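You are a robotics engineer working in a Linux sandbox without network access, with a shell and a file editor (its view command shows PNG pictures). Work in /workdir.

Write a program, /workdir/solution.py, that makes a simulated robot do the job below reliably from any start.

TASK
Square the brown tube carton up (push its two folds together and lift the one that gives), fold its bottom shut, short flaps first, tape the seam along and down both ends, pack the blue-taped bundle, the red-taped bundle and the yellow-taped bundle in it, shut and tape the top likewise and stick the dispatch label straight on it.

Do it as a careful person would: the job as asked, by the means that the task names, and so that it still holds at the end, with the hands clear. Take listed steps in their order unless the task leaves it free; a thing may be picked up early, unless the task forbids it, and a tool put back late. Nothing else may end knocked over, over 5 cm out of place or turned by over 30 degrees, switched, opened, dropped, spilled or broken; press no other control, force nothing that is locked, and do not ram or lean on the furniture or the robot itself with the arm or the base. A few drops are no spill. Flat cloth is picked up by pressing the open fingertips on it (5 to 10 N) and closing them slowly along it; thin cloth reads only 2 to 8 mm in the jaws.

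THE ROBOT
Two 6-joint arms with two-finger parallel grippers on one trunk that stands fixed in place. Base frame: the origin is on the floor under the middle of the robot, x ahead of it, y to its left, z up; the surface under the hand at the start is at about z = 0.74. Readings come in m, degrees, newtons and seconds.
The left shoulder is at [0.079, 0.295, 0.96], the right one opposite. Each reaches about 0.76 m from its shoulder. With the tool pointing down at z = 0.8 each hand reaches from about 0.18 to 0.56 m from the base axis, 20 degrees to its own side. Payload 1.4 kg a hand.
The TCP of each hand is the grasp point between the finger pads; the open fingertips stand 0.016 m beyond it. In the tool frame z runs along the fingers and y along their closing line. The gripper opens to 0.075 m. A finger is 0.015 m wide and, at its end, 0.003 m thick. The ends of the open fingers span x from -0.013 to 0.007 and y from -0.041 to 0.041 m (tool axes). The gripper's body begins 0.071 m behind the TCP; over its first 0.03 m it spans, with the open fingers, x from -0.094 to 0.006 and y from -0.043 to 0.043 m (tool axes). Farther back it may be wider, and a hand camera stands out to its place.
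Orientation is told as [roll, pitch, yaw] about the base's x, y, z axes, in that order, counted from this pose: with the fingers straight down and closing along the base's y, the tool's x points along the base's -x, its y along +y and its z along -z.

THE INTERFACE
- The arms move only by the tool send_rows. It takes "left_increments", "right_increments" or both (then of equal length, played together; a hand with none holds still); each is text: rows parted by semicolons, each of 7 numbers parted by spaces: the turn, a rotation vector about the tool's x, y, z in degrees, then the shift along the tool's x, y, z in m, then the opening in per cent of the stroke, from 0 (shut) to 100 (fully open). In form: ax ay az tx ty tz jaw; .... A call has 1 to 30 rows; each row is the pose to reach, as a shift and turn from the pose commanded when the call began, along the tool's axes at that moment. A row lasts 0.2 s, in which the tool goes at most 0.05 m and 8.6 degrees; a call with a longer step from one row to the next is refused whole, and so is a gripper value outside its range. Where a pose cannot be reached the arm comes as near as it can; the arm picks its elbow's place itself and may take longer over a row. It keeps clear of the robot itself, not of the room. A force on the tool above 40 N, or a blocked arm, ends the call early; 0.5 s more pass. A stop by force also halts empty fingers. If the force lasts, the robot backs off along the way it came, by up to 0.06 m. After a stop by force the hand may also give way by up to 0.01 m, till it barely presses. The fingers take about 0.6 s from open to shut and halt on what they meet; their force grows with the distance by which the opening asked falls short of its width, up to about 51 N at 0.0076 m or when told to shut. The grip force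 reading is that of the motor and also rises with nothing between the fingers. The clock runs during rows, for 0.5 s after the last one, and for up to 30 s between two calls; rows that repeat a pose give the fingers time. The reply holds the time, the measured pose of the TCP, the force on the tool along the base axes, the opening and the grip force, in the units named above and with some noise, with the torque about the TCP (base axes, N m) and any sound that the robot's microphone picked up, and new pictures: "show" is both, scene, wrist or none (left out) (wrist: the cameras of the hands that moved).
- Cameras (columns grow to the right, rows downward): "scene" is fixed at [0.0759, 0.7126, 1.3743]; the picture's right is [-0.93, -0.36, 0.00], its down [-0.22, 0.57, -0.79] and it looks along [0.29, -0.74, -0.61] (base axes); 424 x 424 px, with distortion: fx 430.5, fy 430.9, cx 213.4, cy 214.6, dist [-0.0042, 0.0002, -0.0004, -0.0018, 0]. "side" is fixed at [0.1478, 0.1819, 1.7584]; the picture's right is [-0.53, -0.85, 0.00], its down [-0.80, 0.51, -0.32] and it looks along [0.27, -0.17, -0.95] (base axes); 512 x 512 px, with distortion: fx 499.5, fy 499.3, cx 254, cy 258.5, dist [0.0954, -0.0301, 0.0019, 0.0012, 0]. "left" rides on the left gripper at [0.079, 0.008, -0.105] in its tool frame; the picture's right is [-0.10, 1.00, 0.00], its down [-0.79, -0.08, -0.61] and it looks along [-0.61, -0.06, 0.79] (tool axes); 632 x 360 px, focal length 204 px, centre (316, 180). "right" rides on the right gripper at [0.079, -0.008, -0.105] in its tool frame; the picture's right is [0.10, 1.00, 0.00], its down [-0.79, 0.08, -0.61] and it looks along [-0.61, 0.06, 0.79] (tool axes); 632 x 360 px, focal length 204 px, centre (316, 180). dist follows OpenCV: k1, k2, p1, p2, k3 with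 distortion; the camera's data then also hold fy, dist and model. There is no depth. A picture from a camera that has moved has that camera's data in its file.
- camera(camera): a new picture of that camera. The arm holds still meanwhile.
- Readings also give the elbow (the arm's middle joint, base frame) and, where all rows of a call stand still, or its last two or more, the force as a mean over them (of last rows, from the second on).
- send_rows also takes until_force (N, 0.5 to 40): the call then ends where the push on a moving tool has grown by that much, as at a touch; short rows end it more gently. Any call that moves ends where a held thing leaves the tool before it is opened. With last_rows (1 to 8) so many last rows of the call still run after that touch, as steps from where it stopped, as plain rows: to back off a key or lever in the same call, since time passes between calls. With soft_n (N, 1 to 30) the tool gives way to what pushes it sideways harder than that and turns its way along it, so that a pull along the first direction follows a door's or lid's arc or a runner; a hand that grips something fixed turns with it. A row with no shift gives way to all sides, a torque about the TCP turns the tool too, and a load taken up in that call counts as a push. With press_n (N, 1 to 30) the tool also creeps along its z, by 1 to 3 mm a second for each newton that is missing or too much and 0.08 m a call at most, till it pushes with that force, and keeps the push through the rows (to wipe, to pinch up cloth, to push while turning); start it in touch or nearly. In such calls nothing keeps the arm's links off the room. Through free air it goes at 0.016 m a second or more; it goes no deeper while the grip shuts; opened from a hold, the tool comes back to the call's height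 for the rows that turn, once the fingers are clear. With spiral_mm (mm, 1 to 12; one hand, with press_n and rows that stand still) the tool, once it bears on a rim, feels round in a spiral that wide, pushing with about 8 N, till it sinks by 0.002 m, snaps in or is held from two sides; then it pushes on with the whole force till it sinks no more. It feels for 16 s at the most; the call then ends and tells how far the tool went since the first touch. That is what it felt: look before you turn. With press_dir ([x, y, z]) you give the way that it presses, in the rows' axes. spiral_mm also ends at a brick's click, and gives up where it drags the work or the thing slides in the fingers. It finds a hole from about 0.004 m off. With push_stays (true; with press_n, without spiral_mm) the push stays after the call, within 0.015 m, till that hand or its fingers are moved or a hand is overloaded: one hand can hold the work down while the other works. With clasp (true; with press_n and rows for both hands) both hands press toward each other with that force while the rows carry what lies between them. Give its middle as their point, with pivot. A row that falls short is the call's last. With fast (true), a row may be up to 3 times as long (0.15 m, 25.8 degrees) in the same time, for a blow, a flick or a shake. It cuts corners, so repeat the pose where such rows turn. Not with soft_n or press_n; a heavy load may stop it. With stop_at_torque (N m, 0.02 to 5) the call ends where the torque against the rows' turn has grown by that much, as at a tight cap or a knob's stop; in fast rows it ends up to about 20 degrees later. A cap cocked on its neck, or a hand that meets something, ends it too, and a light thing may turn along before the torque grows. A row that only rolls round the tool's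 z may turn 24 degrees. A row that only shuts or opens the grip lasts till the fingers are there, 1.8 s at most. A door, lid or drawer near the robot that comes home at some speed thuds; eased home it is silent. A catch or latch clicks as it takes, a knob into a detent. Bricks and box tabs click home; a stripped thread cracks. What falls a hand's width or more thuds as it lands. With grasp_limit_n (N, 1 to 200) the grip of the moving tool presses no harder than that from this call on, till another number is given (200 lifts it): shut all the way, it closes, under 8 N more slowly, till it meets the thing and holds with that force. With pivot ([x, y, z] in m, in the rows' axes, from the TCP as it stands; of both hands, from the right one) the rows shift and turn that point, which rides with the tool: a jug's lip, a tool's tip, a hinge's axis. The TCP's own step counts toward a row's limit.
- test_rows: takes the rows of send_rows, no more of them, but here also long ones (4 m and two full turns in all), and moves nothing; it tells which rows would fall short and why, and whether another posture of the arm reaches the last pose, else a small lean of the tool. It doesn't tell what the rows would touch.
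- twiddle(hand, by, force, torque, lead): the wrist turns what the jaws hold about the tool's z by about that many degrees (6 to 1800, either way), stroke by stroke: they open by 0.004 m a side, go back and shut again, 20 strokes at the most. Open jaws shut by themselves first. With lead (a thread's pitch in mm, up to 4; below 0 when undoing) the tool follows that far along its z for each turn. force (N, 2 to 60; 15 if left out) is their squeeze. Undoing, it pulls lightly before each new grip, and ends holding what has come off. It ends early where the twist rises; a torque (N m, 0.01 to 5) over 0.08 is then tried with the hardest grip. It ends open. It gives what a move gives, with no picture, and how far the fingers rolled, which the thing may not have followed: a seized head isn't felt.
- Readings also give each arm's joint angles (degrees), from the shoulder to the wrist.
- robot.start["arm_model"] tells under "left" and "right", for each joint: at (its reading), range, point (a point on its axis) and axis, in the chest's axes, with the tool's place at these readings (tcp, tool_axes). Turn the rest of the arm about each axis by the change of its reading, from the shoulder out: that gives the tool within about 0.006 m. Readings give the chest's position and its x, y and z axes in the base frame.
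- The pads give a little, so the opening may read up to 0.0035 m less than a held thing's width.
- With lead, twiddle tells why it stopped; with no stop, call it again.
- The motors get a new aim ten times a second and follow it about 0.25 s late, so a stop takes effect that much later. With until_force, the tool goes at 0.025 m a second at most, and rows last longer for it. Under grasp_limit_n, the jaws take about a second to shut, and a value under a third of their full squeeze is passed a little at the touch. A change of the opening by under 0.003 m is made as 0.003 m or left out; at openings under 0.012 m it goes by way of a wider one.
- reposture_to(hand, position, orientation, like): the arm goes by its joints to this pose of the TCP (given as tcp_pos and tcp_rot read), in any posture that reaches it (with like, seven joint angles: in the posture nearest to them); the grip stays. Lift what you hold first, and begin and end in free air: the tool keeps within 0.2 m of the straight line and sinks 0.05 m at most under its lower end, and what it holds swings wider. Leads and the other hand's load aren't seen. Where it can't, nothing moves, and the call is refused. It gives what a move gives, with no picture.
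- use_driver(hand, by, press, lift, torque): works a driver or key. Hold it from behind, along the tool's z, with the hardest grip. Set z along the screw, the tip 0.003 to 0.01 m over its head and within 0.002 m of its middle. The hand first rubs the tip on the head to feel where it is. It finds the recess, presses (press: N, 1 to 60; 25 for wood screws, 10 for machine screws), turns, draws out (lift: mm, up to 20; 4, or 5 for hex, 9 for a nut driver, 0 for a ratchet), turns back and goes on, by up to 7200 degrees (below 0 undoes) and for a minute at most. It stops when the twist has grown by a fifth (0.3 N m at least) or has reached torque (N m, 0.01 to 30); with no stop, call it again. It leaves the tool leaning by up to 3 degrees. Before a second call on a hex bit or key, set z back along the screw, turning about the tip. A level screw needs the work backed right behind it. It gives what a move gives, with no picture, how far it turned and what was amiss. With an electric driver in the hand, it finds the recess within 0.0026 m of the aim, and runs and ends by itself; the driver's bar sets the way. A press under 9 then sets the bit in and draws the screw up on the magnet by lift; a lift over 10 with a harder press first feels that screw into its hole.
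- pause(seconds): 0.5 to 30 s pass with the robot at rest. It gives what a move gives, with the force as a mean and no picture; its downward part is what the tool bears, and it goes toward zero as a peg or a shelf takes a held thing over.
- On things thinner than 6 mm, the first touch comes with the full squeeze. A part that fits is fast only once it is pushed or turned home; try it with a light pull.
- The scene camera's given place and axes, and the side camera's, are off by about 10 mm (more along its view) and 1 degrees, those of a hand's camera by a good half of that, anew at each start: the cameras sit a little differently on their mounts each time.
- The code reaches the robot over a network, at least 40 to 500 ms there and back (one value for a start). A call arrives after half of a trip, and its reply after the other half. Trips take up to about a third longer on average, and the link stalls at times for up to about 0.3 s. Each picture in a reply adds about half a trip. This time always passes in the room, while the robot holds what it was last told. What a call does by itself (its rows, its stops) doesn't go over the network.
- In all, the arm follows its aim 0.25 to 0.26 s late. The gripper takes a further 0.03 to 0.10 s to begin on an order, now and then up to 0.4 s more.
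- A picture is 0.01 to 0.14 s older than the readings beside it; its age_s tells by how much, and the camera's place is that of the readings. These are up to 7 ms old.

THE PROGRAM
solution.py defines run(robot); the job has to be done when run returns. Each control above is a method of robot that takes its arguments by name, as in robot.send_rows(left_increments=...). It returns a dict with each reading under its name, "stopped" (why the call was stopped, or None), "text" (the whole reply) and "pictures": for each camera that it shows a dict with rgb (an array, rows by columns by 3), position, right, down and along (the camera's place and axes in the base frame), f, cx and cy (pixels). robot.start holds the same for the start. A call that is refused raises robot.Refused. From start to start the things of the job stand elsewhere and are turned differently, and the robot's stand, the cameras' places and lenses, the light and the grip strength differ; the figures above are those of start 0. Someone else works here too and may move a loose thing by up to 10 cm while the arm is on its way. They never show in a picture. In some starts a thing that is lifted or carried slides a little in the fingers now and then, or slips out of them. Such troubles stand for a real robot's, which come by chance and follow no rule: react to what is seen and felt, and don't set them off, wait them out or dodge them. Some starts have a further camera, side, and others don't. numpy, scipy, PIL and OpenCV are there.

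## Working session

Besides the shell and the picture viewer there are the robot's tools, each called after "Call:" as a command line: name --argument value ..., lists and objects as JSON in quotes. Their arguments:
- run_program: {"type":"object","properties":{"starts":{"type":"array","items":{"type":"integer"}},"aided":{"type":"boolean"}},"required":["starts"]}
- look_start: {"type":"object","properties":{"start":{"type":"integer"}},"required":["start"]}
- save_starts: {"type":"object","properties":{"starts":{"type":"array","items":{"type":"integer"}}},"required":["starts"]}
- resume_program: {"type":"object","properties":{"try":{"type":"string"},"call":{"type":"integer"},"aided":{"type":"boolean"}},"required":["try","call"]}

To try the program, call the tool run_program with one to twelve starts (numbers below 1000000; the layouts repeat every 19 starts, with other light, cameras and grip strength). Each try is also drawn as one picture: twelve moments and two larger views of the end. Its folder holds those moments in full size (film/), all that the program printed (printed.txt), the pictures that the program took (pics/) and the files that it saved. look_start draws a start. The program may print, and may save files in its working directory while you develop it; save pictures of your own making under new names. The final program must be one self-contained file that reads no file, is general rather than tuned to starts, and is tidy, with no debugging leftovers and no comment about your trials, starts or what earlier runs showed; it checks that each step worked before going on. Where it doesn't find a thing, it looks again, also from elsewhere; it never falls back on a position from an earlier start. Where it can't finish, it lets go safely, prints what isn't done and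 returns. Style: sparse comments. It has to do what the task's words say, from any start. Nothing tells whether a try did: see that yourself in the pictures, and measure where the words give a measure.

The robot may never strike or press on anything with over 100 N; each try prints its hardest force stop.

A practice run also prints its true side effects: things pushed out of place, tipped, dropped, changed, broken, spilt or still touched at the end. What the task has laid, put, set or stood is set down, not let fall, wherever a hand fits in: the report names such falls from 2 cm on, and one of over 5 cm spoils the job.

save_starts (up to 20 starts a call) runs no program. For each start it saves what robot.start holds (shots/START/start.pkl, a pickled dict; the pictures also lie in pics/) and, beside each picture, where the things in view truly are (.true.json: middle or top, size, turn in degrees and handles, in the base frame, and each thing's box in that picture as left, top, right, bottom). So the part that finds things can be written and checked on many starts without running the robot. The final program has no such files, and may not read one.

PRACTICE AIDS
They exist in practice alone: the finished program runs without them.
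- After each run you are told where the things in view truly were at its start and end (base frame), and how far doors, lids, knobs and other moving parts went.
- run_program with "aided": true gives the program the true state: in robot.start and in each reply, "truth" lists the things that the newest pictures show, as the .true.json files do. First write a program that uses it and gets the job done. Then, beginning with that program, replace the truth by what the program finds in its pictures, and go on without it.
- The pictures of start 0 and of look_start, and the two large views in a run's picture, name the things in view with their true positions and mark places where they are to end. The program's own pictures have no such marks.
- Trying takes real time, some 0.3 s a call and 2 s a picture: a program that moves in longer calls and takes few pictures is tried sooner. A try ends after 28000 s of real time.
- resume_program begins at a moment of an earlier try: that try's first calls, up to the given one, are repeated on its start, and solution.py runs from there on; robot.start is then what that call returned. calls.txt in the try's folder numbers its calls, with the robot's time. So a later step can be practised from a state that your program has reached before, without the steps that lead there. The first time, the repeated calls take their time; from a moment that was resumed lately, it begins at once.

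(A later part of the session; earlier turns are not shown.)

```bash
cd /workdir; cat src/80_closing.py
```

```text
# ---------------------------------------------------------------- folding the flaps

FOLDING_SPOTS = dict(x=(0.28, 0.39, 0.58), y=(-0.2, 0.02, 0.25), yaw=(65, 97, 125))
TAPING_SPOTS = dict(x=(0.28, 0.44, 0.62), y=(-0.32, -0.04, 0.25), yaw=(100, 145, 185))


class Folding(Opening):
    @plan(swing=(-20, 0, 20), lean=(66, 72, 76), along=(-0.02, 0, 0.02))
    def creasing(self, carton, k, c):
        hand, R = "left" if k else "right", carton.wall(k).R @ aim(c.swing, c.lean)

        def edge(angle):
            return with_point(EDGE, carton.flap(k, angle) @ vec(0, c.along, FLAP - 0.002), R)

        arm = self.stance(hand, edge(column(0, 0, 40, 80)).moved(z=column(0.04, 0, 0, 0)))
        ease = least(self.ease(arm), 10 + self.ease(arm, avoid=[*carton.walls(), carton.leaf(1), carton.leaf(3)]))
        return SimpleNamespace(ease=ease, hand=hand, edge=edge, ready={hand: (edge(carton.flaps[k]).moved(z=0.04), 0)})

    def crease(self, k):
        """From across the carton, the fingers' sloping edge bears down on a short flap, which slides inward along it."""
        m = self.prepare(self.creasing, k)
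        hand, first = m.hand, self.carton.flaps[k]
        angles = np.linspace(first, 82, 9)
        down = m.edge(angles)
        self.move(0.1, **{hand: m.edge(first).moved(z=0.008)})
        self.move(0.05, **{hand: pushing(hand, down, np.interp(angles - first, (0, 10, 35), (3, 5, 7))[:, None] * down.R[:, 0], EDGE)})
        jammed = norm(self.felt(hand, EDGE)) > 11
        self.move(0.1, **{hand: [m.edge(vec(65, 45, 25)), m.edge(10).moved(z=0.04)]})
        if jammed:
            self.leaning = {1: -3, 3: -3}
            raise Trouble("a short flap has caught on a long one")
        self.bend(**{OTHER[hand]: 52})
        self.review([hand], *self.guesses())

    def bend(self, **angles):
        self.place(self.carton.but(flaps=[angles.get(name, angle) for name, angle in zip(SIDES, self.carton.flaps)]))

    # ------------------------------------------------------------ the long flaps, pinched

    def pinching(self, carton, k, hand, c, last):
        side, first = 1 if (k == 3) == (hand == "left") else -1, carton.flaps[k]
        astride = np.clip((SPAN[k] + 0.012 - c.along - 0.045 * sin(c.lean)) / 0.008, 0, 1)
        rise = astride * np.maximum(0, 0.037 - 0.045 * cos(c.lean))

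        def grip(angle, at=carton.at, off=0.0):
            """Right off, the fingers are past the flap's end or else over its edge."""
            return pinch(carton.but(at=at).flap(k, angle), side * c.along, 0.058 + off * rise, -side, c.lean).along(z=-0.045 * off)

        arm = self.stance(hand, grip(first + column(0, 0, 0.5, 1) * (last - first), off=column(1, 0, 0, 0)), 20)
        ease = self.ease(arm, avoid=[carton.leaf(4 - k)], touch=[*carton.walls(), carton.leaf(0), carton.leaf(2)])
        return SimpleNamespace(ease=ease, k=k, hand=hand, grip=grip, ready={hand: (grip(first, off=1), 40)})

    def roll(self, m, angles, down):
        self.move(0.05, 20, **{m.hand: pushing(m.hand, m.grip(vec(*angles), self.carton.at), -np.reshape(down, (-1, 1)) * UP)})
        if not 0.001 < self.width(m.hand) < 0.008:
            raise Trouble("the flap is not in the fingers")

    def nip(self, m):
        self.move(0.06, **{m.hand: m.grip(self.carton.flaps[m.k])})
        self.grip(m.hand, 0)
        self.roll(m, [self.carton.flaps[m.k]], 0)

    def leave(self, m, angle):
        self.move(0.05, 20, **{m.hand: m.grip(angle, self.carton.at)})
        self.grip(m.hand, 30)
        self.move(0.08, **{m.hand: m.grip(angle, self.carton.at, 1)})
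        self.bend(**{SIDES[m.k]: angle})
        self.review([m.hand], *self.guesses())

    @plan(lean=(40, 74, 95), along=(0.07, 0.088, 0.1), swing=(-8, 0, 18), last=(56, 75, 75))
    def trapping(self, carton, c):
        def across(angle, lean, out=0.0):
            return with_point(LENS, carton.flap(2, angle).moved(z=CARD) @ vec(0.002 + out, -0.015, 0.058), carton.frame.R @ aim(c.swing, lean))

        m = self.pinching(carton, 3, "left", c, c.last)
        m.across, m.away = across, across(90, 46).moved(*np.moveaxis(toward(carton.at, column(0, -0.05), column(0.015, 0.03), column(0.03, 0.1)), -1, 0))
        right = self.stance("right", across(column(40, 70, 100, 100), column(72, 78, 40, 40), column(0.035, 0, 0, 0)))
        m.ease = least(m.ease, 8 + self.ease(self.stance("left", m.grip(column(0, 0, 0, 40))), right), self.ease(self.stance("right", m.away)))
        m.ready["right"] = (across(carton.flaps[2] - 8, 72, 0.03), 0)
        return m

    def trap(self):
        """The right hand holds both short flaps down, with its tip and its camera, while the left rolls the far flap over them."""
        m = self.prepare(self.trapping)
        self.nip(m)
        angles, leans, forces = np.array([(40, 72, 0), (55, 75, 3), (70, 78, 4), (85, 78, 4), (90, 62, 4), (95, 46, 5), (100, 40, 5)], float).T
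        self.move(0.05, 20, right=pushing("right", m.across(angles, leans), -forces[:, None] * self.carton.flap(2, angles).R[..., 0], LENS))
        self.roll(m, np.linspace(self.carton.flaps[3], 40, 5), 7)
        self.move(0.1, right=m.away)
        self.roll(m, (*np.linspace(48, m.c.last, 4), m.c.last, 50, 42), (7, 8, 9, 9, 9, 5, 2.5))
        self.bend(left=86, right=86)
        self.leave(m, 32)

    @plan(lean=(20, 74, 95), along=(0.04, 0.088, 0.1), last=(56, 68, 68))
    def rolling(self, carton, k, hand, c):
        return self.pinching(carton, k, hand, c, c.last)

    def roll_in(self, k, hand):
        m = self.prepare(self.rolling, k, hand)
        self.nip(m)
        self.roll(m, (*np.linspace(self.carton.flaps[k], m.c.last, 8), m.c.last, 50, 40), (6, 8, *[9] * 7, 5, 2))
        self.leave(m, 30)

    @plan(lean=(-10, 45, 85), along=(-0.02, 0.05, 0.09))
    def spreading(self, carton, k, hand, c):
        m = self.pinching(carton, k, hand, c, -30)
        arm = self.stance(hand, m.grip(carton.flaps[k], off=column(1, 0.5, 0)), 40)
        m.ease = least(m.ease, self.ease(arm, avoid=[carton.leaf(0), carton.leaf(2)]))
        return m

    def spread(self, k, hand):
        """Bends a long flap outward, out of the short flaps' way."""
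        m = self.prepare(self.spreading, k, hand)
        self.leaning[k] += 5
        self.nip(m)
        self.roll(m, (0, -10, -20, -30, -30, -15), (3, 5, 7, 7, 7, 3))
        self.leave(m, -5)

    @plan(lean=(10, 74, 95), along=(0.03, 0.088, 0.1))
    def hauling(self, carton, k, hand, goal, c):
        angle = 48 * (carton.flaps[k] > 15)
        m, on_way = self.pinching(carton, k, hand, c, angle), carton.but(at=carton.at.blend(goal, column(0.25, 0.5, 0.75, 1)))
        arms = self.stance(hand, m.grip(angle, on_way.at)), self.stance(hand, m.grip(carton.flaps[k], goal, column(0, 1)), 30)
        m.ease, m.angle = least(m.ease, *map(self.ease, arms), self.room(on_way.bulk(0.06)), 2 * self.support(on_way.bulk()) + 90), angle
        return m

    def haul(self, k, hand, goal):
        """Takes the carton along by a flap; an open tube would be drawn askew, so it is carried."""
        m = self.prepare(self.hauling, k, hand, goal)
        lifted = not m.angle and not self.carton.sealed
        self.nip(m)
        for _ in range(3):
            at = self.carton.at
            far, turned = at.gap(goal)
            if far < 0.008 and turned < 2.5:
                break
            pull = 5.0 * self.carton.sealed * unit(goal.p - at.p) * min(1.0, far / 0.01) + (1.0 if lifted else -2.5) * UP
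            on_way = m.grip(m.angle, at.blend(goal, np.linspace(0, 1, 9))).moved(z=0.015 * lifted)
            self.move(0.06, 20, **{hand: pushing(hand, on_way, pull)})
            self.place(self.carton.but(at=goal))
            self.roll(m, [m.angle], 0 if lifted else 2.5)
            grip, tool, angle = goal.inv() @ m.grip(m.angle, goal), self.tool(hand), self.carton.flaps[k]
            yaw = (tool @ grip.inv()).yaw
            self.place(self.carton.but(at=spot(*(tool.p - rz(yaw) @ grip.p)[:2], yaw)))
            self.bend(**{SIDES[k]: m.angle})
            if not self.inspect([hand], 1.5):
                raise Trouble("the carton has not followed")
            self.bend(**{SIDES[k]: angle})
        self.leave(m, self.carton.flaps[k])

    def stands_well(self, uses, enough=5, **ranges):
        """Tells whether the open carton's spot suits these uses; if not, hauls it to a better one."""
        eases = {(k, hand): self.best(self.hauling, self.carton, k, hand, self.carton.at).ease for k in (3, 1) for hand in HANDS}
        k, hand = (3, "left") if eases[3, "left"] > 5 else max(eases, key=eases.get)
        return self.well_placed(uses, enough, self.hauling, self.haul, k, hand, **ranges)

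    @plan(along=(-0.06, 0, 0.06, 2), left_swing=(-88, 45, 88, 1), right_swing=(-88, 45, 88, 1), left_lean=(15, 40, 70), right_lean=(15, 40, 70))
    def flattening(self, carton, c):
        def tip(hand, share, out=0.0):
            k, along, R = (3, c.along, aim(180 + c.left_swing, c.left_lean)) if hand == "left" else (1, -c.along, aim(180 + c.right_swing, c.right_lean))
            flap = carton.flap(k, carton.flaps[k] + share * (90 - carton.flaps[k]))
            return with_point(TIP, flap @ vec(0.005 + out, along, 0.052), carton.wall(k).R @ R), -flap.R[..., 0]

        arms = [self.stance(hand, tip(hand, column(0, 0, 1), column(0.025, 0, 0))[0]) for hand in HANDS]
        return SimpleNamespace(ease=self.ease(*arms, touch=carton.boxes()), tip=tip, ready={hand: (tip(hand, 0, 0.025)[0], 0) for hand in HANDS})

    def flatten(self):
        """Pressed right down from both sides at once, the long flaps spring back less far."""
        m = self.prepare(self.flattening)
        shares, forces = column(0, 0.2, 0.4, 0.6, 0.8, 1, 1, 1, 0.7, 0.45, 0.3), column(0, 2.5, 5, 7, 8, 10, 13, 13, 5, 1.5, 0)
        paths = {hand: m.tip(hand, shares) for hand in HANDS}
        self.move(0.05, **{hand: [pushing(hand, pose, forces[..., None] * inward), m.tip(hand, 0.3, 0.035)[0]] for hand, (pose, inward) in paths.items()})
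        self.bend(near=50, far=50)
        self.review(HANDS, *self.guesses())

    def folding_uses(self, carton):
        creased = carton.but(at=carton.at.turned(rz(0 if carton.sealed else -5)), flaps=CREASED)
        return [(self.creasing, carton, 2), (self.creasing, carton, 0), (self.trapping, creased)]


# ---------------------------------------------------------------- taping

NOSE = ROLLER + GUN_MIDDLE * UP
GUN_UPRIGHT = np.array([[-1.0, 0, 0], [0, 0, 1], [0, 1, 0]])

# Where the roller's axis is when it touches an end wall or the top, and how far down the ends it goes.
END, TOP, LOWEST = LENGTH / 2 + CARD + 0.012, CARD / 2 + 0.012, -0.058

# The roller's way: place along the seam, height, the gun's tilt, and the push along and down. It rounds the edges lightly.
ONTO_THE_END = [(-END - 0.015, LOWEST, 75, 0, 0), (-END, LOWEST, 75, 1, 0), (-END, LOWEST, 75, 5.2, 0), (-END, -0.033, 75, 5.2, 0)]
OFF_THE_END = [(-END, -0.033, 75, 1, 0), (-END - 0.015, -0.033, 75, 0, 0)]
UP_THE_END = [(-END, -0.015, 75, 5.2, 0)]
ABOVE_THE_TOP = [(-END, -0.014, 75, 1, 0), (-END, 0.009, 75, 0, 0), (-0.128, TOP + 0.004, 75, 0, 0), (-0.114, TOP + 0.004, 74, 0, 0)]
ONTO_THE_TOP = [(-0.11, TOP, 73, 0, 1), (-0.105, TOP, 73, 0, 7.5), (-0.065, TOP, 72, 0, 7.5), (-0.025, TOP, 70, 0, 7.5)]
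ALONG_THE_TOP = [(0.02, TOP, 60, 0, 7.5), (0.06, TOP, 48, 0, 7.5), (0.095, TOP, 38, 0, 7.5)]
OVER_THE_EDGE = [(0.109, TOP, 35, 0, 7), (0.109, TOP, 35, 0, 1), (0.133, TOP + 0.002, 32, 0, 0), (END + 0.008, 0.004, 30, 0, 0), (END + 0.008, -0.012, 30, 0, 0)]
ROUND_THE_EDGE = [(END, -0.012, 30, -1, 0), (END, -0.014, 30, -5.7, 0), (END, -0.026, 30, -5.7, 0)]
DOWN_THE_END = [(END, LOWEST, 30, -5.7, 0)]
CUTTING = [(END, LOWEST, tilt, -5, 0) for tilt in (44, 52, 58, 64)]

# The joints' friction sets the roller this far aside where it turns toward the top or the last end.
DRIFT = 0.0045

# The tape runs this far beside the reckoned line. After a strip that did not take, lines fanning out to either side are tried.
OFF_SEAM, FANNING = -0.005, (0, -0.0035, 0.0035)

# The left fingers gather the long flaps: their height, their push and their opening. They brace a share of their push against the roller's.
GATHERING = [(0.062, 0, 100), (0.045, 6, 100), (0.035, 9, 75), (0.025, 11, 58), (0.015, 11, 45), (0.008, 11, 35)]
BRACE = 0.13
GUN_SPOTS = dict(x=(0.22, 0.75), y=(-0.65, 0.0), yaw=(-60, 150))
GUN_LEANS = (-18, -9, 0, 10)


def gun_grip(backward, lean, along=-0.061):
    return Pose(vec(along, -0.017, GUN_MIDDLE - 0.006), aim(180 * backward, lean))


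class Taping(Folding):
    def gun_room(self, carton, at):
        boxes = GUN.boxes(at)
        clear = [8 + 1000 * carton.bulk(FLAP).distance(box.points((3, 2, 1))).min(-1) for box in boxes]
        return least(*clear, *[self.room(box, [GUN.name]) for box in boxes], self.support(Box(at, (-0.03, -0.04, 0), (0.09, 0.05, 0))))

    @plan(along=(-0.14, -0.075, -0.07, 8), lean=(-10, 10, 50))
    def turning(self, at, goal, c):
        grip, on_way = gun_grip(False, c.lean, c.along), at.blend(goal, column(0, 0, 0.33, 0.66, 1, 1))
        arm = self.stance("right", on_way.moved(z=column(0.05, 0, 0, 0, 0, 0.05)) @ grip, GUN.jaw)
        ease = least(self.ease(arm, avoid=self.boxes["carton"], without=[GUN.name]) + 5, self.gun_room(self.carton, at.blend(goal, column(0.33, 0.66, 1))),
                     2 * self.stance("right", at @ grip, GUN.jaw).gap(Box(at, (-0.02, -0.043, 0), (0.09, 0.064, 0.056))) - 6)
        return SimpleNamespace(ease=ease, grip=grip, ready={"right": ((at @ grip).moved(z=0.05), GUN.jaw)})

    @plan(lean=(GUN_LEANS[0], 0, GUN_LEANS[-1]))
    def wielding(self, at, later, c):
        grip = gun_grip(True, c.lean)
        arm = self.stance("right", at.moved(z=column(0.08, 0)) @ grip, GUN.jaw)
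        ease = least(self.ease(arm, avoid=self.boxes["carton"], without=[GUN.name]), np.interp(c.lean, GUN_LEANS, later))
        return SimpleNamespace(ease=ease, grip=grip, ready={"right": ((at @ grip).moved(z=0.06), GUN.jaw)})

    def turn_gun(self, goal):
        """Draws the gun along the table by its handle."""
        grip = self.grasp(GUN, self.turning, goal).grip
        at = self.at[GUN.name]
        self.hold("right", grip, GUN.balls, GUN.weight / 3)
        self.move(0.05, 20, right=at.blend(goal, np.linspace(0, 1, 5)) @ grip)
        self.hold("right")
        self.exact(0.003, right=goal @ grip)
        self.lay(GUN, goal)

    def gun_spot(self, uses, yaw):
        wished = (*self.at[GUN.name].p[:2], yaw)
        return self.best_spot(uses, **{name: (low, wish, high) for (name, (low, high)), wish in zip(GUN_SPOTS.items(), wished)})

    def bring_gun(self, goal):
        """Where one draw will not do, it takes two."""
        at = self.at[GUN.name]
        direct = self.best(self.turning, at, goal).ease
        if direct < 0:
            halfway, ease = self.gun_spot(lambda via: [(self.turning, at, via), (self.turning, via, goal)], at.yaw)
            if ease > direct + 3:
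                self.turn_gun(halfway)
        self.turn_gun(goal)

    def take_gun(self):
        """Taping needs the hand the other way round on the handle than the gun's place allows, so it is turned first."""
        at, later = self.at[GUN.name], [self.best(self.taping, self.carton, lean=lean).ease for lean in GUN_LEANS]
        ease = self.best(self.wielding, at, later).ease
        if ease < min(6, max(later) - 4):
            goal, better = self.gun_spot(lambda goal: [(self.turning, at, goal), (self.wielding, goal, later)], 65)
            if better < 0:
                goal, better = self.gun_spot(lambda goal: [(self.turning, goal, goal), (self.wielding, goal, later)], 65)
            if max(ease, better) < 0 and not self.cramped:
                self.cramped = True
                raise Trouble("the carton leaves no room for the gun")
            if better > ease + 4:
                self.bring_gun(goal)
        self.lift(GUN, self.wielding, later)

    @plan(lean=(-12, 0, 12), astride_at=(0.05, 0.06, 0.085), astride_swing=(-25, 0, 25), astride_lean=(30, 40, 72),
          aside_at=(-0.05, 0.01, 0.04), aside_off=(0.02, 0.02, 0.045), aside_swing=(-25, 30, 85), aside_lean=(15, 35, 72))
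    def taping(self, carton, c):
        frame, grip = carton.frame, self.grips.get(GUN.name) or gun_grip(True, c.lean)
        usual = self.grips.get(GUN.name) or gun_grip(True, np.mean(c.lean))
        held = np.column_stack([usual.inv() @ GUN.balls[:, :3], GUN.balls[:, 3]])

        def gun(x, z, tilt, y=0.0):
            return frame @ with_point(NOSE, vec(x, y, np.maximum(z, LOWEST + 0.006 * carton.sealed)), ry(-np.asarray(tilt)) @ GUN_UPRIGHT) @ grip

        def astride(z):
            off_middle = FLAP * (sin(carton.flaps[3]) - sin(carton.flaps[1])) / 2 * np.clip(z / 0.045, 0, 1)
            return frame @ with_point(TIP, vec(c.astride_at, off_middle, z), aim(180 + c.astride_swing, c.astride_lean))

        def aside(z, out=0.0):
            return frame @ with_point(TIP, vec(c.aside_at, -np.maximum(c.aside_off, out), z), aim(90 + c.aside_swing, c.aside_lean))

        def orders_apart(holding, way, slant):
            x, z, tilt, along, down = [column(*values) for values in zip(*way)]
            right = strained("right", solve("right", gun(x, z, tilt))[0], toward(carton.at, along, 0, -down), usual.inv() @ NOSE)
            left = Stance("left", strained("left", solve("left", holding)[0], column(8, 16)[..., None, None] * toward(carton.at, slant, 0, -1)), 35)
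            return *Stance("right", right, 29).apart(left), *left.gap(TRUNK[0])

        early = self.stance("right", gun(column(-0.175, -END, -0.122, -0.03), column(0, LOWEST, TOP, TOP), column(75, 75, 72, 70)), 29, held)
        late = self.stance("right", gun(column(-0.03, 0.04, 0.1, END + 0.008, END, END, END + 0.035), column(TOP, TOP, TOP, 0.004, LOWEST, LOWEST, -0.05),
                                        column(70, 55, 35, 30, 30, 57, 57)), 29, held)
        ease = least(self.ease(early, self.stance("left", astride(column(0.09, 0.005, 0.005, 0.03)), 50)),
                     self.ease(late, self.stance("left", aside(column(0.04, 0.04, 0, 0, 0, 0, 0), column(0.085, 0.085, 0, 0, 0, 0, 0)))),
                     *orders_apart(astride(0.005), ONTO_THE_END[-1:] + ONTO_THE_TOP[-1:], 0),
                     *orders_apart(aside(0), OVER_THE_EDGE[:2] + ROUND_THE_EDGE[1:2] + DOWN_THE_END + CUTTING[1:2], BRACE))
        return SimpleNamespace(ease=ease, gun=gun, astride=astride, aside=aside, roller=grip.inv() @ NOSE,
                               ready={"right": (gun(-0.175, 0, 75), 0), "left": (astride(0.09), 100)})

    @plan(x=(0.3, 0.55, 0.75, 0), y=(-0.55, -0.25, 0.0, 0), yaw=(30, 65, 100, 0), **taping.ranges)
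    def cramped_taping(self, carton, c):
        """Taping, together with a spot beside the carton from which to take the gun up."""
        at = spot(c.x, c.y, c.yaw)
        arm = self.stance("right", at.moved(z=column(0.08, 0)) @ gun_grip(True, c.lean), GUN.jaw)
        return SimpleNamespace(ease=least(self.taping(carton, c).ease, self.ease(arm, avoid=carton.boxes(), without=[GUN.name]), self.gun_room(carton, at)))

    def pressed(self, m, way):
        x, z, tilt, along, down = np.array(way, float).T
        y = np.where(np.hypot(along, down) > 2, *self.trim[::-1]) - self.off_seam
        return pushing("right", m.gun(x, z, tilt, y), toward(self.carton.at, self.firmness * along, 0, -down), m.roller)

    def draw(self, m, way, speed=0.035):
        """Leads the roller along a way, steering out its sideways error. Gives the sounds: tape rips as it is laid, and snaps when cut or torn.

        An uncut strip would drag the carton along, so a stop does not end the way."""
        self.sounds = []
        for k, step in enumerate(way):
            hold = norm(self.felt("left"))
            try:
                self.move(speed, 15, right=self.pressed(m, [step]))
            except Trouble:
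                self.stops += 1
                if self.stops > 4 or not self.holds(GUN):
                    raise
                self.settle(*HANDS)
                if hold > 3:
                    self.bear_down("left", max(3, 0.8 * hold), self.pressed(m, way[k:]))
                continue
            error = (self.carton.frame.inv() @ self.tool("right") @ m.roller)[1] + self.off_seam
            self.trim[int(np.hypot(*step[3:]) > 2)] -= np.clip(0.6 * error, -0.006, 0.006)
        return self.sounds

    def follow(self, m, axis, touched):
        """Takes the carton to be where the roller touches it: it may have slid or tilted, and the reckoning is a little off."""
        error = (self.carton.frame.inv() @ self.tool("right") @ m.roller)[axis] - touched
        self.place(self.carton.but(at=self.carton.at.along(*np.clip(error, (-0.025, 0, -0.012), (0.05, 0, 0.012)) * np.eye(3)[axis])))
        return self.suited(self.taping, self.carton, m.c)

    def straddle(self, step, *given, **paths):
        """A step of the left hand is tried twice: the flaps may slip out from between its fingers, which stops a move but does no harm."""
        try:
            step(*given, **paths)
        except Trouble:
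            self.settle(*HANDS)
            step(*given, **paths)

    def tape(self):
        """The left hand holds the long flaps down, then the carton, while the right draws the gun up, along and down."""
        self.take_gun()
        self.lay_tape()

    def start_strip(self, m):
        """The tape takes only where the roller is well in line with the seam."""
        usual = self.off_seam
        for self.off_seam in (usual, usual + 0.009, usual - 0.009):
            sounds = self.draw(m, ONTO_THE_END[:2]) + self.draw(m, ONTO_THE_END[2:], 0.022)
            if "rip" in sounds:
                return sounds
            self.draw(m, OFF_THE_END)
        self.firmness = min(1.3, self.firmness + 0.1)
        raise Trouble("the tape does not take")

    def lay_tape(self):
        m, hold = self.prepare(self.taping), 14 if self.carton.sealed else 20
        self.check_grip(GUN)
        m = self.suited(self.taping, self.carton, m.c)
        fan = FANNING[self.strips % len(FANNING)]
        self.off_seam, self.trim, self.stops = OFF_SEAM + fan, np.zeros(2), 0
        for z, down, jaw in GATHERING if min(self.carton.flaps[1::2]) < 78 else [(0.012, 0, 35), (0.003, 5, 35)]:
            self.straddle(self.move, 0.05, jaw={"left": jaw}, left=pushing("left", m.astride(z), -down * UP))
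        self.straddle(self.bear_down, "left", hold, self.pressed(m, ONTO_THE_END), toward(self.carton.at, -BRACE))
        foot, up = self.start_strip(m), self.draw(m, UP_THE_END, 0.02)
        m = self.follow(m, 0, -END)
        top = self.draw(m, ABOVE_THE_TOP[:1])
        m = self.follow(m, 0, -END)
        self.straddle(self.bear_down, "left", 12, self.pressed(m, ABOVE_THE_TOP + ONTO_THE_TOP))
        top += self.draw(m, ABOVE_THE_TOP[1:])
        self.trim -= DRIFT
        top += self.draw(m, ONTO_THE_TOP)
        self.straddle(self.move, 0.1, left=[m.astride(0.01), m.astride(0.035).along(z=-0.012)])
        self.straddle(self.move, 0.15, jaw={"left": 0}, left=m.aside(0.04, 0.085))
        self.place(self.carton.but(flaps=SHUT))
        if not self.carton.sealed:
            self.inspect(["left"])
        self.off_seam += fan
        top += self.draw(self.suited(self.taping, self.carton, m.c), ONTO_THE_TOP[-1:] + ALONG_THE_TOP)
        m = self.follow(m, 2, TOP)
        self.straddle(self.move, 0.1, left=[m.aside(0.025), m.aside(0.008), pushing("left", m.aside(0.002), -4 * UP)])
        self.straddle(self.bear_down, "left", hold, self.pressed(m, OVER_THE_EDGE + ROUND_THE_EDGE + DOWN_THE_END + CUTTING), toward(self.carton.at, BRACE))
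        top += self.draw(m, OVER_THE_EDGE)
        self.trim[0] -= DRIFT
        down, tail = self.draw(m, ROUND_THE_EDGE, 0.03), self.draw(m, DOWN_THE_END, 0.02)
        cut = any("snap" in self.draw(m, [step]) for step in CUTTING)
        self.draw(m, [(END, LOWEST, 52, 0, 0), (END + 0.035, LOWEST + 0.01, 57, 0, 0)])
        self.move(0.2, left=[m.aside(0.005), m.aside(0.05)])
        self.place(self.carton.but(at=spot(*self.carton.at.p[:2], self.carton.at.yaw)))
        laid = [part.count("rip") >= pieces for part, pieces in ((foot + up, 2), (top, 8), (down + tail, 2))]
        self.strip_whole = cut and all(laid) and "snap" not in up + top + down
        self.rest("left")
        self.lay(GUN, self.at[GUN.name])
        self.review(["left"], *self.guesses())
        if not self.taped():
            self.firmness, self.strips = min(1.3, self.firmness + 0.1), self.strips + 1
            raise Trouble("the tape does not run along the seam and down both ends")

    def taped(self):
        return self.strip_whole and min(self.carton.flaps) > 78

    def shut(self):
        left, near, right, far = self.carton.flaps
        if min(left, right) < 70:
            k = 2 if right < 25 else 0 if left < 25 else None
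            leaning = [n for n, allowed in self.leaning.items() if self.carton.flaps[n] > allowed]
            if k is not None and leaning and max(near, far) < 25:
                hand = max(HANDS, key=lambda hand: self.best(self.spreading, self.carton, leaning[0], hand).ease)
                if self.stands_well(lambda carton: [(self.spreading, carton, leaning[0], hand)], 0, **FOLDING_SPOTS):
                    self.spread(leaning[0], hand)
            elif k is not None and far < 15:
                if self.stands_well(lambda carton: [(self.creasing, carton, k)], 0, **FOLDING_SPOTS):
                    self.crease(k)
            elif self.stands_well(lambda carton: [(self.trapping, carton)], 2, **FOLDING_SPOTS):
                self.trap()
        elif min(near, far) < 15:
            k = 1 if near < far else 3
            hand = max(HANDS, key=lambda hand: self.best(self.rolling, self.carton, k, hand).ease)
            if self.stands_well(lambda carton: [(self.rolling, carton, k, hand)], 2, **FOLDING_SPOTS):
                self.roll_in(k, hand)
        elif self.stands_well(lambda carton: [(self.cramped_taping if self.cramped else self.taping, carton), (self.flattening, carton)], 5, **TAPING_SPOTS):
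            self.flatten() if sin(near) + sin(far) < 1.38 else self.tape()

    def folding_spot(self, lying, hand, *more):
        def uses(at):
            upright = Carton(at, 90, OPEN, lying.sealed)
            return [*self.folding_uses(upright), (self.standing, lying, hand, at), *[(method, upright) for method in more]]

        return self.best_spot(uses, **FOLDING_SPOTS)

    def raise_up(self, *more):
        if self.carton.corner < 68:
            return self.open_up()
        hand = "right" if self.best(self.grasping, self.carton, "right").ease > 5 else max(HANDS, key=lambda hand: self.best(self.grasping, self.carton, hand).ease)
        self.stand(hand, self.folding_spot(self.carton, hand, *more)[0])

    def stand_up(self, *more):
        self.persist(lambda: not isinstance(self.carton, Lying), lambda: self.raise_up(*more))

    def close(self):
        self.strips, self.strip_whole, self.cramped, self.firmness = 0, False, False, 1.1 if self.carton.sealed else 1.0
        self.leaning = dict.fromkeys((1, 3), 6.5 if self.carton.sealed else 3.4)
        self.persist(self.taped, self.shut, 8)
```

```bash
cd /workdir; cat src/30_motion.py; cat src/90_packing.py
```

```text
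# ---------------------------------------------------------------- motion

class Arms:
    """Moves the arms in true coordinates: the joints' offsets are taken off orders and put on readings."""

    def __init__(self, robot):
        self.robot, self.reply = robot, robot.start
        self.offset = {hand: np.zeros(6) for hand in HANDS}
        self.told = {hand: self.reading(hand) for hand in HANDS}
        self.jaw = {hand: min(100.0, 100 * self.width(hand) / STROKE) for hand in HANDS}
        self.held = {hand: NOTHING for hand in HANDS}
        self.load = {hand: (0.0, TIP) for hand in HANDS}
        self.adrift, self.sounds, self.beyond = set(HANDS), [], MOST_BEYOND
        self.boxes = {"trunk": GUARDED}

    def reading(self, hand):
        R = Rotation.from_euler("xyz", self.reply[hand + "_tcp_rot"], degrees=True).as_matrix()
        return Pose(self.reply[hand + "_tcp_pos"], R @ DOWN)

    def width(self, hand):
        return self.reply[hand + "_width"]

    def true_joints(self, hand, pose):
        q = solve(hand, pose)[0] + self.offset[hand]
        return q + sag(hand, q)

    def hold(self, hand, grip=Pose(), balls=NOTHING, weight=0.0):
        """Notes what the hand carries: the tool's pose and some balls, both in the thing's axes."""
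        self.held[hand] = np.column_stack([grip.inv() @ balls[:, :3], balls[:, 3]])
        self.load[hand] = (weight, grip.inv() @ vec(0, 0, 0.025))

    def give(self, hand, q):
        weight, middle = self.load[hand]
        return act(levers(hand, q, middle), weight * UP) / STIFFNESS

    def orders(self, hand, path):
        """What to command for a path; each joint is aimed a little beyond its goal, to make up for its friction."""
        before, lag = self.true_joints(hand, self.reading(hand)), 0.0
        for q in [solve(hand, pose)[0] for part in path for pose in part.listed()]:
            before, lag = q, np.clip(lag + 6 * (q - before), -1, 1)
            yield tool_at(hand, np.clip(q + lag * FRICTION_LAG + self.give(hand, q) - sag(hand, q) - self.offset[hand], LOW + 0.5, HIGH - 0.5))

    def tool(self, hand):
        return tool_at(hand, self.true_joints(hand, self.reading(hand)))

    def aimed_joints(self, hand):
        q = self.true_joints(hand, self.told[hand])
        return q - self.give(hand, q)

    def aimed(self, hand):
        return tool_at(hand, self.aimed_joints(hand))

    def felt(self, hand, point=TIP):
        """The force with which that point of the tool pushes, from how far the joints give."""
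        q = self.true_joints(hand, self.reading(hand))
        give = (self.aimed_joints(hand) - q) / LAG_SPREAD
        return np.linalg.lstsq(levers(hand, q, point) / (STIFFNESS * LAG_SPREAD)[:, None], give, rcond=None)[0]

    def stance(self, hand, pose=None, jaw=0.0, held=NOTHING):
        if pose is None:
            return Stance(hand, self.true_joints(hand, self.reading(hand)), self.jaw[hand], self.held[hand])
        q, reach = solve(hand, pose)
        return Stance(hand, q, jaw, held, reach)

    def obstacles(self, *without):
        return [box for name, group in self.boxes.items() if name not in without for box in group]

    def ease(self, *stances, beside=None, touch=(), avoid=(), without=()):
        """The least gap in mm, where a degree to a joint's limit counts as three; the fingers may touch some boxes."""
        boxes = self.obstacles("carton", *without)
        scores = [stances[0].apart(other) for other in (*stances[1:], beside) if other]
        for s in stances:
            q = s.q - self.offset[s.hand]
            scores += [5 + 3 * np.minimum(q - LOW, HIGH - q).min(-1), 4 + 1500 * s.reach]
            scores += [s.gap(box) for box in (*boxes, *avoid)] + [s.gap(box, FINGERS) for box in (TABLE_TOP, *touch)]
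        return least(*scores)

    def send(self, rows, again=2, **options):
        count = len(next(iter(rows.values())))
        for first in range(0, count, 30):
            parts, texts = {hand: todo[first:first + 30] for hand, todo in rows.items()}, {}
            for hand, part in parts.items():
                steps = self.told[hand].inv() @ stacked([pose for pose, _ in part])
                texts[hand + "_increments"] = ";".join("%.3f %.3f %.3f %.5f %.5f %.5f %.1f" % (*turn, *shift, jaw)
                                                       for turn, shift, (_, jaw) in zip(rotvec(steps.R), steps.p, part))
            self.reply = self.robot.send_rows(**texts, **options)
            self.sounds += re.findall(r"\w+", "".join(re.findall("heard:(.*)", self.reply["text"])))
            for hand, part in parts.items():
                self.told[hand], self.jaw[hand] = part[-1]
            if self.reply["stopped"] or "out of reach" in self.reply["text"]:
                self.told.update({hand: self.reading(hand) for hand in rows})
                self.adrift.update(HANDS)
                if "robot's body" in self.reply["text"] and self.boxes["trunk"][0].half[0] < GUARDED[0].half[0] + 0.01:
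                    self.boxes["trunk"] = [Box(box.pose, -box.half - 0.004, box.half + 0.004) for box in self.boxes["trunk"]]
                stop = re.search(r"row (\d+) \((\w+) hand\): the (force|held thing)", self.reply["stopped"] or "")
                if again and stop and (stop[2] not in rows if stop[3] == "force" else self.jaw[stop[2]] > 20):
                    return self.carry_on({hand: todo[first + int(stop[1]) - 1:] for hand, todo in rows.items()}, again - 1, **options)
                raise Trouble("a move was cut short (%s)" % (self.reply["stopped"] or "out of reach"))

    def carry_on(self, rows, again, **options):
        """A jolt on a hand that holds something down, or card that slips from open fingers, relaxes both arms; they take their orders up again."""
        orders = {hand: [rows[hand][0][0] if hand in rows else self.told[hand]] for hand in HANDS}
        self.told = {hand: self.reading(hand) for hand in HANDS}
        self.send(self.rows(orders, 0.06, 20), again)
        self.send(rows, again, **options)

    def rows(self, orders, speed, turn, jaw=None):
        paths, rows = {hand: [self.told[hand], *path] for hand, path in orders.items()}, {hand: [] for hand in orders}
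        for k in range(1, max(map(len, paths.values()))):
            legs = {hand: (path[min(k, len(path)) - 1], path[min(k, len(path) - 1)]) for hand, path in paths.items()}
            far, turned = np.max([a.gap(b) for a, b in legs.values()], 0)
            count = max(1, math.ceil(5 * max(far / speed, turned / turn)))
            for hand, (a, b) in legs.items():
                opening = (jaw or {}).get(hand, self.jaw[hand])
                rows[hand] += [(pose, opening) for pose in a.blend(b, np.arange(1, count + 1) / count).listed()]
        return rows

    def move(self, speed=0.1, turn=30.0, jaw=None, **paths):
        """The hands pass their poses in step."""
        self.send(self.rows({hand: self.orders(hand, path if isinstance(path, list) else [path]) for hand, path in paths.items()}, speed, turn, jaw))

    def grip(self, hand, jaw, force=200):
        if jaw != self.jaw[hand]:
            self.send({hand: [(self.told[hand], jaw)]}, grasp_limit_n=force)

    def exact(self, tolerance=0.0012, speed=0.05, **poses):
        """Brings the tools closely to their poses in free air."""
        for _ in range(3):
            if poses:
                self.move(speed, **poses)
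            poses = {hand: pose for hand, pose in poses.items() if (np.abs(self.tool(hand).p - pose.p) > tolerance).any()}

    def feel_table(self, **poses):
        """Presses fingertips lightly on the table. Gives for each hand how much higher than reckoned it meets it."""
        self.move(0.05, **{hand: [pose.moved(z=0.008), pushing(hand, pose, -3 * UP)] for hand, pose in poses.items()})
        errors = {hand: (self.tool(hand) @ TIP - pose @ TIP)[2] for hand, pose in poses.items()}
        return {hand: error if -0.007 < error < 0.014 else 0.0 for hand, error in errors.items()}

    def bear_down(self, hand, most, beside=None, slant=0.0):
        """Presses where the fingers stand, as hard as the soft arm can without counting as blocked or as about to meet the robot.

        The robot judges both by the commanded poses; beside is the other hand's path meanwhile."""
        def commanded(hand, path):
            return stacked(list(self.orders(hand, [path])))

        pushes = pushing(hand, self.tool(hand), np.arange(3, most + 0.1, 0.5)[:, None] * (slant - UP))
        orders = commanded(hand, pushes)
        arm = self.stance(hand, Pose(orders.p[:, None], orders.R[:, None]), self.jaw[hand])
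        gaps = [arm.gap(box) for box in self.boxes["trunk"]] + ([arm.apart(self.stance(OTHER[hand], commanded(OTHER[hand], beside), 30))] if beside else [])
        allowed = (np.transpose(self.reading(hand).gap(orders)) < self.beyond).all(1) & (np.hstack(gaps).min(1) > 2)
        try:
            self.move(0.08, **{hand: pushes.listed()[max(0, np.cumprod(allowed).sum() - 1)]})
        except Trouble:
            self.beyond = 0.92 * self.beyond
            raise

    def settle(self, *hands):
        """After a stop the commanded pose is known only roughly; an absolute order settles it."""
        for hand in hands:
            self.told[hand] = self.reading(hand)
            try:
                self.reply = self.robot.reposture_to(hand=hand, position=list(self.reply[hand + "_tcp_pos"]),
                                                     orientation=list(self.reply[hand + "_tcp_rot"]),
                                                     like=list(self.reply[hand + "_joint angles"]))
                self.adrift.discard(hand)
            except self.robot.Refused:
                pass

    def go(self, hand, goal, speed=0.24, without=()):
        """Travels to a pose round whatever is in the way."""
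        if hand in self.adrift:
            self.settle(hand)
        other = self.stance(OTHER[hand])
        boxes = [TABLE_TOP, *self.obstacles(*without)]

        def clearance(q):
            s, read = Stance(hand, q, self.jaw[hand], self.held[hand]), q - self.offset[hand]
            return np.min([6 * np.minimum(read - LOW, HIGH - read).min(-1), s.apart(other)] + [s.gap(box) for box in boxes], 0)

        for gap in (25, 12, 4):
            way = route(clearance, self.stance(hand).q, solve(hand, goal)[0], gap)
            if way:
                break
        else:
            raise Trouble("no way for the %s hand" % hand)
        poses, speed = [], min(speed, 0.15) if self.load[hand][0] else speed
        for a, b in zip(way, way[1:]):
            fine = np.linspace(a, b, 21)
            far, turned = 20 * np.max(tool_at(hand, fine[:-1]).gap(tool_at(hand, fine[1:])), 1)
            count = max(1, math.ceil(max(far / 0.19, turned / 33) / speed))
            poses += [tool_at(hand, np.linspace(a, b, count + 1)[1:]), tool_at(hand, b)]
        self.move(0.245, 42, **{hand: poses[:-1]})


# ---------------------------------------------------------------- turning the carton over

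class Turning(Taping):
    @plan(swing=(-20, 10, 50), left_lean=(50, 65, 78), camera=EITHER, right_lean=(40, 55, 68))
    def toppling(self, carton, c):
        foot = carton.wall(3).along(CARD / 2, 0, -carton.height)

        def left(angle, height, out=0.0):
            return with_point(TIP, foot.turned(ry(angle)) @ vec(out, 0, height), foot.R @ aim(180 + c.swing, c.left_lean, 90 * sign(c.camera)))

        def right(angle, out=0.0):
            return with_point(TIP, foot.turned(ry(angle)) @ vec(-0.167 - out, 0, 0.155), foot.R @ ry(0.3 * angle) @ aim(0, c.right_lean))

        lying = Lying(carton.at.turned(rz(180)).along(y=0.2), 90, OPEN, True)
        lefts = left(column(0, 20, 45, 80, 82), column(0.045, 0.045, 0.15, 0.155, 0.24), column(0.03, 0, 0, 0, 0))
        ease = least(self.ease(self.stance("left", lefts), self.stance("right", right(column(0, 20, 45, 45, 45), column(0.03, 0, 0, 0, 0)), 90)),
                     self.room(Box(foot, (-0.17, -0.125, 0), (0.185, 0.125, 0.17))), self.room(Box(foot, (-0.1, -0.125, 0.1), (0.12, 0.125, 0.25))),
                     self.support(Box(foot, (0, -0.11, 0), (0.185, 0.11, 0))) + 5)
        return SimpleNamespace(ease=ease, left=left, right=right, lying=lying, ready={"left": (left(0, 0.045, 0.03), 0), "right": (right(0, 0.03), 90)})

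    def topple(self):
        """The right hand tips the carton over; the left first stops its foot, then catches it and lets it down."""
        m, upright = self.prepare(self.toppling), self.carton
        first = vec(0, 5, 10, 15, 20)
        self.move(0.05, left=m.left(0, 0.045, 0.003), right=m.right(0, 0.004))
        self.move(0.05, left=m.left(first, 0.045), right=m.right(first))
        self.move(0.12, left=[m.left(20, 0.045, 0.02), m.left(45, 0.15)])
        self.move(0.05, right=m.right(vec(25, 30, 35, 40, 45)))
        self.move(0.06, left=[m.left(vec(55, 65), 0.15), m.left(vec(72, 80), 0.155), m.left(82, 0.24)])
        self.place(m.lying)
        self.review(HANDS, upright)

    def lay_down(self):
        def uses(carton):
            return [(self.toppling, carton), (self.grasping, Lying(carton.at.turned(rz(180)).along(y=0.2), 90, OPEN, True), "right")]

        if self.well_placed(uses, 10, self.sliding, self.slide, x=(0.3, 0.43, 0.6), y=(-0.32, -0.13, 0.1), yaw=(140, 178, 215)):
            self.topple()

    def turn_over(self):
        self.persist(lambda: isinstance(self.carton, Lying), self.lay_down)


# ---------------------------------------------------------------- packing

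# The hand's way in: its place along the carton, its height over the table, and its shares of the lean and of the way to a slot.
WAY_IN = np.array([(-0.015, 0.265, 1, 0), (-0.015, 0.225, 1, 0), (0.004, 0.215, 0.75, 0), (0.002, 0.185, 0, 0), (0, 0.13, 0, 0),
                   (0, 0.09, 0, 0.46), (0, 0.055, 0, 1), (0, 0.036, 0, 1)])
TABLE_SPOTS = dict(x=(0.28, 0.39, 0.58), y=(-0.3, 0.0, 0.25), yaw=(65, 95, 140))


class Packing(Turning):
    @plan(lean=(10, 20, 24), near_tilt=(3, 10, 17, 1), far_tilt=(-26, -18, -12, 1), middle_tilt=(-14, -2, 6, 1))
    def packing(self, carton, c):
        slots = (0.041, c.near_tilt), (-0.047, c.far_tilt), (-0.003, c.middle_tilt)

        def put(slot, along, height, leant, aside):
            across, tilt = slots[slot]
            return carton.at @ Pose(vec(along, aside * across, height), rx(aside * tilt) @ aim(180, leant * c.lean))

        above = self.stance("left", put(0, *WAY_IN[[0, 2, 3]].T[..., None]))
        inside = [self.stance("left", put(slot, *WAY_IN[6:].T[..., None])) for slot in range(3)]
        ease = least(*map(self.ease, [above, *inside]), *[15 + arm.gap(carton.leaf(k), FINGERS) for arm in inside for k in range(4)])
        return SimpleNamespace(ease=ease, put=put, ready={"left": (put(0, *WAY_IN[0]), 0)})

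    def put_in(self, bundle, slot):
        at = self.at[bundle.name]
        if self.best(self.taking, at, bundle, self.carton, lean=(0, 0, 0)).ease < 5:
            stays = self.stands_well(lambda carton: [(self.taking, at, bundle, carton)], 3, **TABLE_SPOTS)
            self.park(bundle)
            if not stays:
                return
        self.lift(bundle, self.taking, bundle, self.carton, lean=(0, 0, 0))
        m, meant = self.prepare(self.packing), self.grips[bundle.name]
        self.check_grip(bundle)
        way = (m.put(slot, *WAY_IN.T) @ meant.inv() @ self.grips[bundle.name]).listed()
        self.move(0.06, left=way[:-1])
        self.set_down(bundle, way[-1], 62)
        self.at[bundle.name] = spot(*way[-1].p[:2], self.carton.at.yaw)
        self.move(0.1, left=[way[-1].along(z=-0.04), m.put(slot, 0, vec(0.14, 0.2, 0.245), vec(0, 0.25, 0.75), 0)])

    def lies_inside(self, bundle):
        return self.carton.bulk().distance(self.at[bundle.name].p[None] + 0.03 * UP) < -0.01

    def shows_inside(self, bundle):
        points = self.carton.at @ vec(*np.meshgrid(np.arange(-0.1, 0.1, 0.005), np.arange(-0.075, 0.076, 0.005)), 0.035)
        return (evidence(self.shoot("left"), bundle.in_shade, points) > 0.3).sum() > 6

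    def confirm_packed(self, bundle):
        if not self.shows_inside(bundle):
            self.peer("left", self.carton.at.p, slope=(70, 85, 89), distance=(0.26, 0.32, 0.45), avoid=self.wary(0.03))
            if not self.shows_inside(bundle):
                self.look_for(bundle)
        if not self.lies_inside(bundle):
            raise Trouble("the %s is not in the carton" % bundle.name)
        self.boxes.pop(bundle.name, None)
        self.packed.append(bundle.name)

    def advance_packing(self, bundle, slot):
        if self.lies_inside(bundle):
            self.confirm_packed(bundle)
        elif self.stands_well(lambda carton: [(self.packing, carton)], 3, **FOLDING_SPOTS):
            self.put_in(bundle, slot)

    def pack(self):
        self.packed = []
        for slot, bundle in enumerate(BUNDLES):
            self.persist(lambda: bundle.name in self.packed, lambda: self.advance_packing(bundle, slot))


# ---------------------------------------------------------------- labelling

LABEL_BALLS = np.array([(x, y, LABEL_HEIGHT - 0.008 - 0.35 * (x + 0.045), 0.016) for x in (-0.02, 0.01, 0.04) for y in (-0.024, 0, 0.024)])
NIPPED = vec(0.012 - LABEL_HALF[0], 0, 0)


class Labelling(Packing):
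    @plan(swing=(-35, 0, 35, 8), lean=(58, 70, 80), camera=EITHER, end=EITHER, along=(-0.04, 0, 0.04, 8), pad_yaw=(-180, 0, 180, 0), pad_lean=(5, 35, 65))
    def labelling(self, carton, hand, c):
        place = carton.frame @ Pose(vec(c.along, 0.038, CARD / 2), rz(90 + 90 * sign(c.end)))

        def grip(lean, ahead=0.0, up=0.0):
            return with_point(TIP, NIPPED + vec(ahead, 0, up), aim(c.swing, lean, 90 * sign(c.camera)))

        def taken(back=0.0, up=0.0):
            return self.at[LABEL.name] @ grip(c.lean, -back, LABEL_HEIGHT + up)

        def laid(ahead, up, slid=Pose()):
            return place @ slid.inv() @ grip(c.lean - 5, ahead - 0.005, up)

        def pad(up):
            return place @ with_point(TIP, vec(0.025, 0, up), aim(c.pad_yaw, c.pad_lean))

        taking = self.stance(hand, taken(column(0.035, 0, 0.04), column(0.01, 0, 0.07)), 35)
        laying = self.stance(hand, laid(column(0.02, 0, -0.04), column(0.09, 0.006, 0.025)))
        ease = least(self.ease(taking, avoid=[carton.bulk()], without=[LABEL.name]), 10 + laying.gap(carton.bulk(), FINGERS),
                     self.ease(laying, self.stance(OTHER[hand], pad(column(0.11, 0, 0)), 30)))
        return SimpleNamespace(ease=ease, grip=grip, taken=taken, laid=laid, pad=pad, place=place, ready={hand: (taken(0.035, 0.01), 35)})

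    def label_shows(self, views, at):
        """The fit of a label that lies flat at about this pose, or None."""
        fit = adjust(lambda v: LABEL.shapes(at @ spot(*v, z=-LABEL_HEIGHT)), (0, 0, 0), (0.01, 0.01, 5), views, (20, 10, 5, 3))
        return fit if fit.share > 0.5 and fit.matched > 20 else None

    def label_in_hand(self, hand, flat):
        """How the drooping label is shifted and turned in the fingers."""
        def sheet(v):
            at = flat @ spot(*v[:3], z=0) @ Pose(NIPPED, ry(v[3]) @ rx(v[4]))
            edges = [at @ vec(x, vec(-1, 1) * LABEL_HALF[1], -v[5] * x * x) for x in np.linspace(-0.012, 0.102, 4)]
            return [("white", [np.vstack(pair) for pair in zip(edges, edges[1:])])]

        other = OTHER[hand]
        self.peer(other, flat.p, slope=(45, 70, 89), distance=(0.17, 0.22, 0.4), avoid=self.wary(0.03))
        fit = adjust(sheet, (0, 0, 0, 0, 0, 1), (0.004, 0.004, 5, 8, 6, 1), self.views_of_load(hand, other, *self.fixed), (20, 10, 5, 3))
        return spot(*fit.values[:3], z=0) if fit.share > 0.6 and fit.matched > 20 else Pose()

    def take_label(self, hand, m):
        self.stand_by(m)
        if not self.check(LABEL, hand):
            return False
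        at = self.at[LABEL.name]
        seen = adjust(lambda v: LABEL.shapes(at @ spot(*v)), np.zeros(4), (0.02, 0.02, 4, 0.02), self.shoot(hand), (14, 8, 4, 3))
        if seen.share > 0.5 and norm(seen.values[:2]) < 0.02:
            self.at[LABEL.name] = at @ spot(*seen.values)
        self.exact(**{hand: m.taken(-self.deeper)})
        self.grip(hand, 0)
        self.move(0.06, **{hand: m.taken(vec(0.01, 0.04, 0.05), vec(0.015, 0.07, 0.12))})
        self.hold(hand, m.grip(m.c.lean, up=LABEL_HEIGHT), LABEL_BALLS)
        if self.label_shows(self.views_of_load(hand, hand, *self.fixed), self.at[LABEL.name].moved(z=LABEL_HEIGHT)):
            self.hold(hand)
            self.deeper = (self.deeper + 0.005) % 0.02
            return False
        self.label = "in hand"
        return True

    def lay_label(self, hand, m):
        """One hand lays the label down, far end first, and lets go of it once the other presses on it."""
        other = OTHER[hand]
        self.go(hand, m.laid(0.02, 0.09), 0.15)
        self.grip(other, 30)
        slid = self.label_in_hand(hand, self.tool(hand) @ m.grip(90).inv())
        self.go(other, m.pad(0.11))
        self.inspect(HANDS)
        m = self.suited(self.labelling, self.carton, hand, m.c)
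        self.label = "laid"
        self.hold(hand)
        self.move(0.04, **{hand: m.laid(vec(0.02, 0.017, 0.012, 0.006, 0), vec(0.09, 0.06, 0.04, 0.02, 0.006), slid)})
        self.move(0.06, **{other: [m.pad(0.03), m.pad(0.004), pushing(other, m.pad(0), -5 * UP)]})
        self.grip(hand, 20)
        self.move(0.04, **{hand: m.laid(vec(-0.025, -0.04), vec(0.012, 0.025), slid)})
        self.move(0.06, **{other: [m.pad(0.003), m.pad(0.09)]})
        self.rest(other, hand)

    def advance_label(self):
        carton = self.carton
        if self.label == "laid":
            return self.wipe(carton.frame @ self.label_place)
        if self.label == "on feeder":
            self.labeller = max(HANDS, key=lambda hand: self.best(self.labelling, carton, hand).ease)
        hand, m = self.labeller, self.best(self.labelling, carton, self.labeller, **self.label_grip)
        if self.label == "on feeder" and m.ease < 5:
            for hand in HANDS:
                goal, ease = self.best_spot(lambda at: [(self.labelling, carton.but(at=at), hand), (self.sliding, carton, at)],
                                            x=(0.3, carton.at.p[0], 0.6), y=(-0.3, carton.at.p[1], 0.25), yaw=(100, carton.at.yaw % 360, 200))
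                if ease > m.ease + 5:
                    return self.slide(goal)
        if self.label == "in hand" or self.take_label(self.labeller, m):
            self.label_grip = {name: getattr(m.c, name) for name in ("swing", "lean", "camera")}
            self.label_place = carton.frame.inv() @ m.place
            self.lay_label(self.labeller, m)

    def stick(self):
        self.label, self.label_grip, self.deeper = "on feeder", {}, 0.0
        self.persist(lambda: self.label == "rubbed down", self.advance_label, 8)
        place = self.carton.frame @ self.label_place
        self.rest("left")
        self.peer("right", place.p, slope=(50, 75, 89), avoid=self.wary(0.03))
        fit = self.label_shows(self.shoot("right", *self.fixed), place)
        if not fit or abs(fit.values[2]) > 8:
            raise Trouble("the label does not lie straight on the carton")

    @plan(turn=(-25, 0, 25), end=EITHER, lean=(-10, 15, 45), hold_at=(-0.1, 0, 0.1, 1), hold_yaw=(-180, 0, 180, 0), hold_lean=(10, 45, 65))
    def wiping(self, carton, hand, place, c):
        def pad(along, up):
            return place @ with_point(TIP, vec(along * sign(c.end), 0, up), aim(90 - 90 * sign(c.end) + c.turn, c.lean))

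        def steady(up):
            return carton.frame @ with_point(TIP, vec(c.hold_at, -0.068, up), aim(c.hold_yaw, c.hold_lean))

        arms = self.stance(hand, pad(column(0.05, 0.05, -0.05), column(0.05, 0, 0)), 75), self.stance(OTHER[hand], steady(column(0.05, 0, 0)))
        return SimpleNamespace(ease=self.ease(*arms), pad=pad, steady=steady, ready={hand: (pad(0.045, 0.05), 25), OTHER[hand]: (steady(0.05), 0)})

    def wipe(self, place):
        """One hand steadies the carton while the other rubs the label down."""
        hand = max(HANDS, key=lambda hand: self.best(self.wiping, self.carton, hand, place).ease)
        other, m = OTHER[hand], self.best(self.wiping, self.carton, hand, place)
        self.stand_by(m)
        self.move(0.08, **{other: [m.steady(0.006), pushing(other, m.steady(0.002), -5 * UP)]})
        self.bear_down(other, 10)
        for jaw in (25, 70):
            self.move(0.08, jaw={hand: jaw}, **{hand: [m.pad(0.048, 0.015), m.pad(0.048, 0.003)]})
            self.move(0.05, **{hand: [pushing(hand, m.pad(vec(0.048, -0.052), 0), -4 * UP), m.pad(-0.052, 0.015)]})
        self.move(0.08, **{hand: m.pad(0.045, 0.05), other: [m.steady(0.006), m.steady(0.05)]})
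        self.label = "rubbed down"

    def gun_at_home(self):
        far, turned = self.at[GUN.name].gap(self.homes[GUN.name]) if GUN.name in self.homes else (0, 0)
        return far < 0.025 and turned < 12

    def finish(self):
        self.persist(self.gun_at_home, lambda: self.bring_gun(self.homes[GUN.name]))
        self.rest()

    def give_up(self):
        for step in (self.free_hands, self.finish):
            try:
                step()
            except (Trouble, self.robot.Refused):
                pass
```

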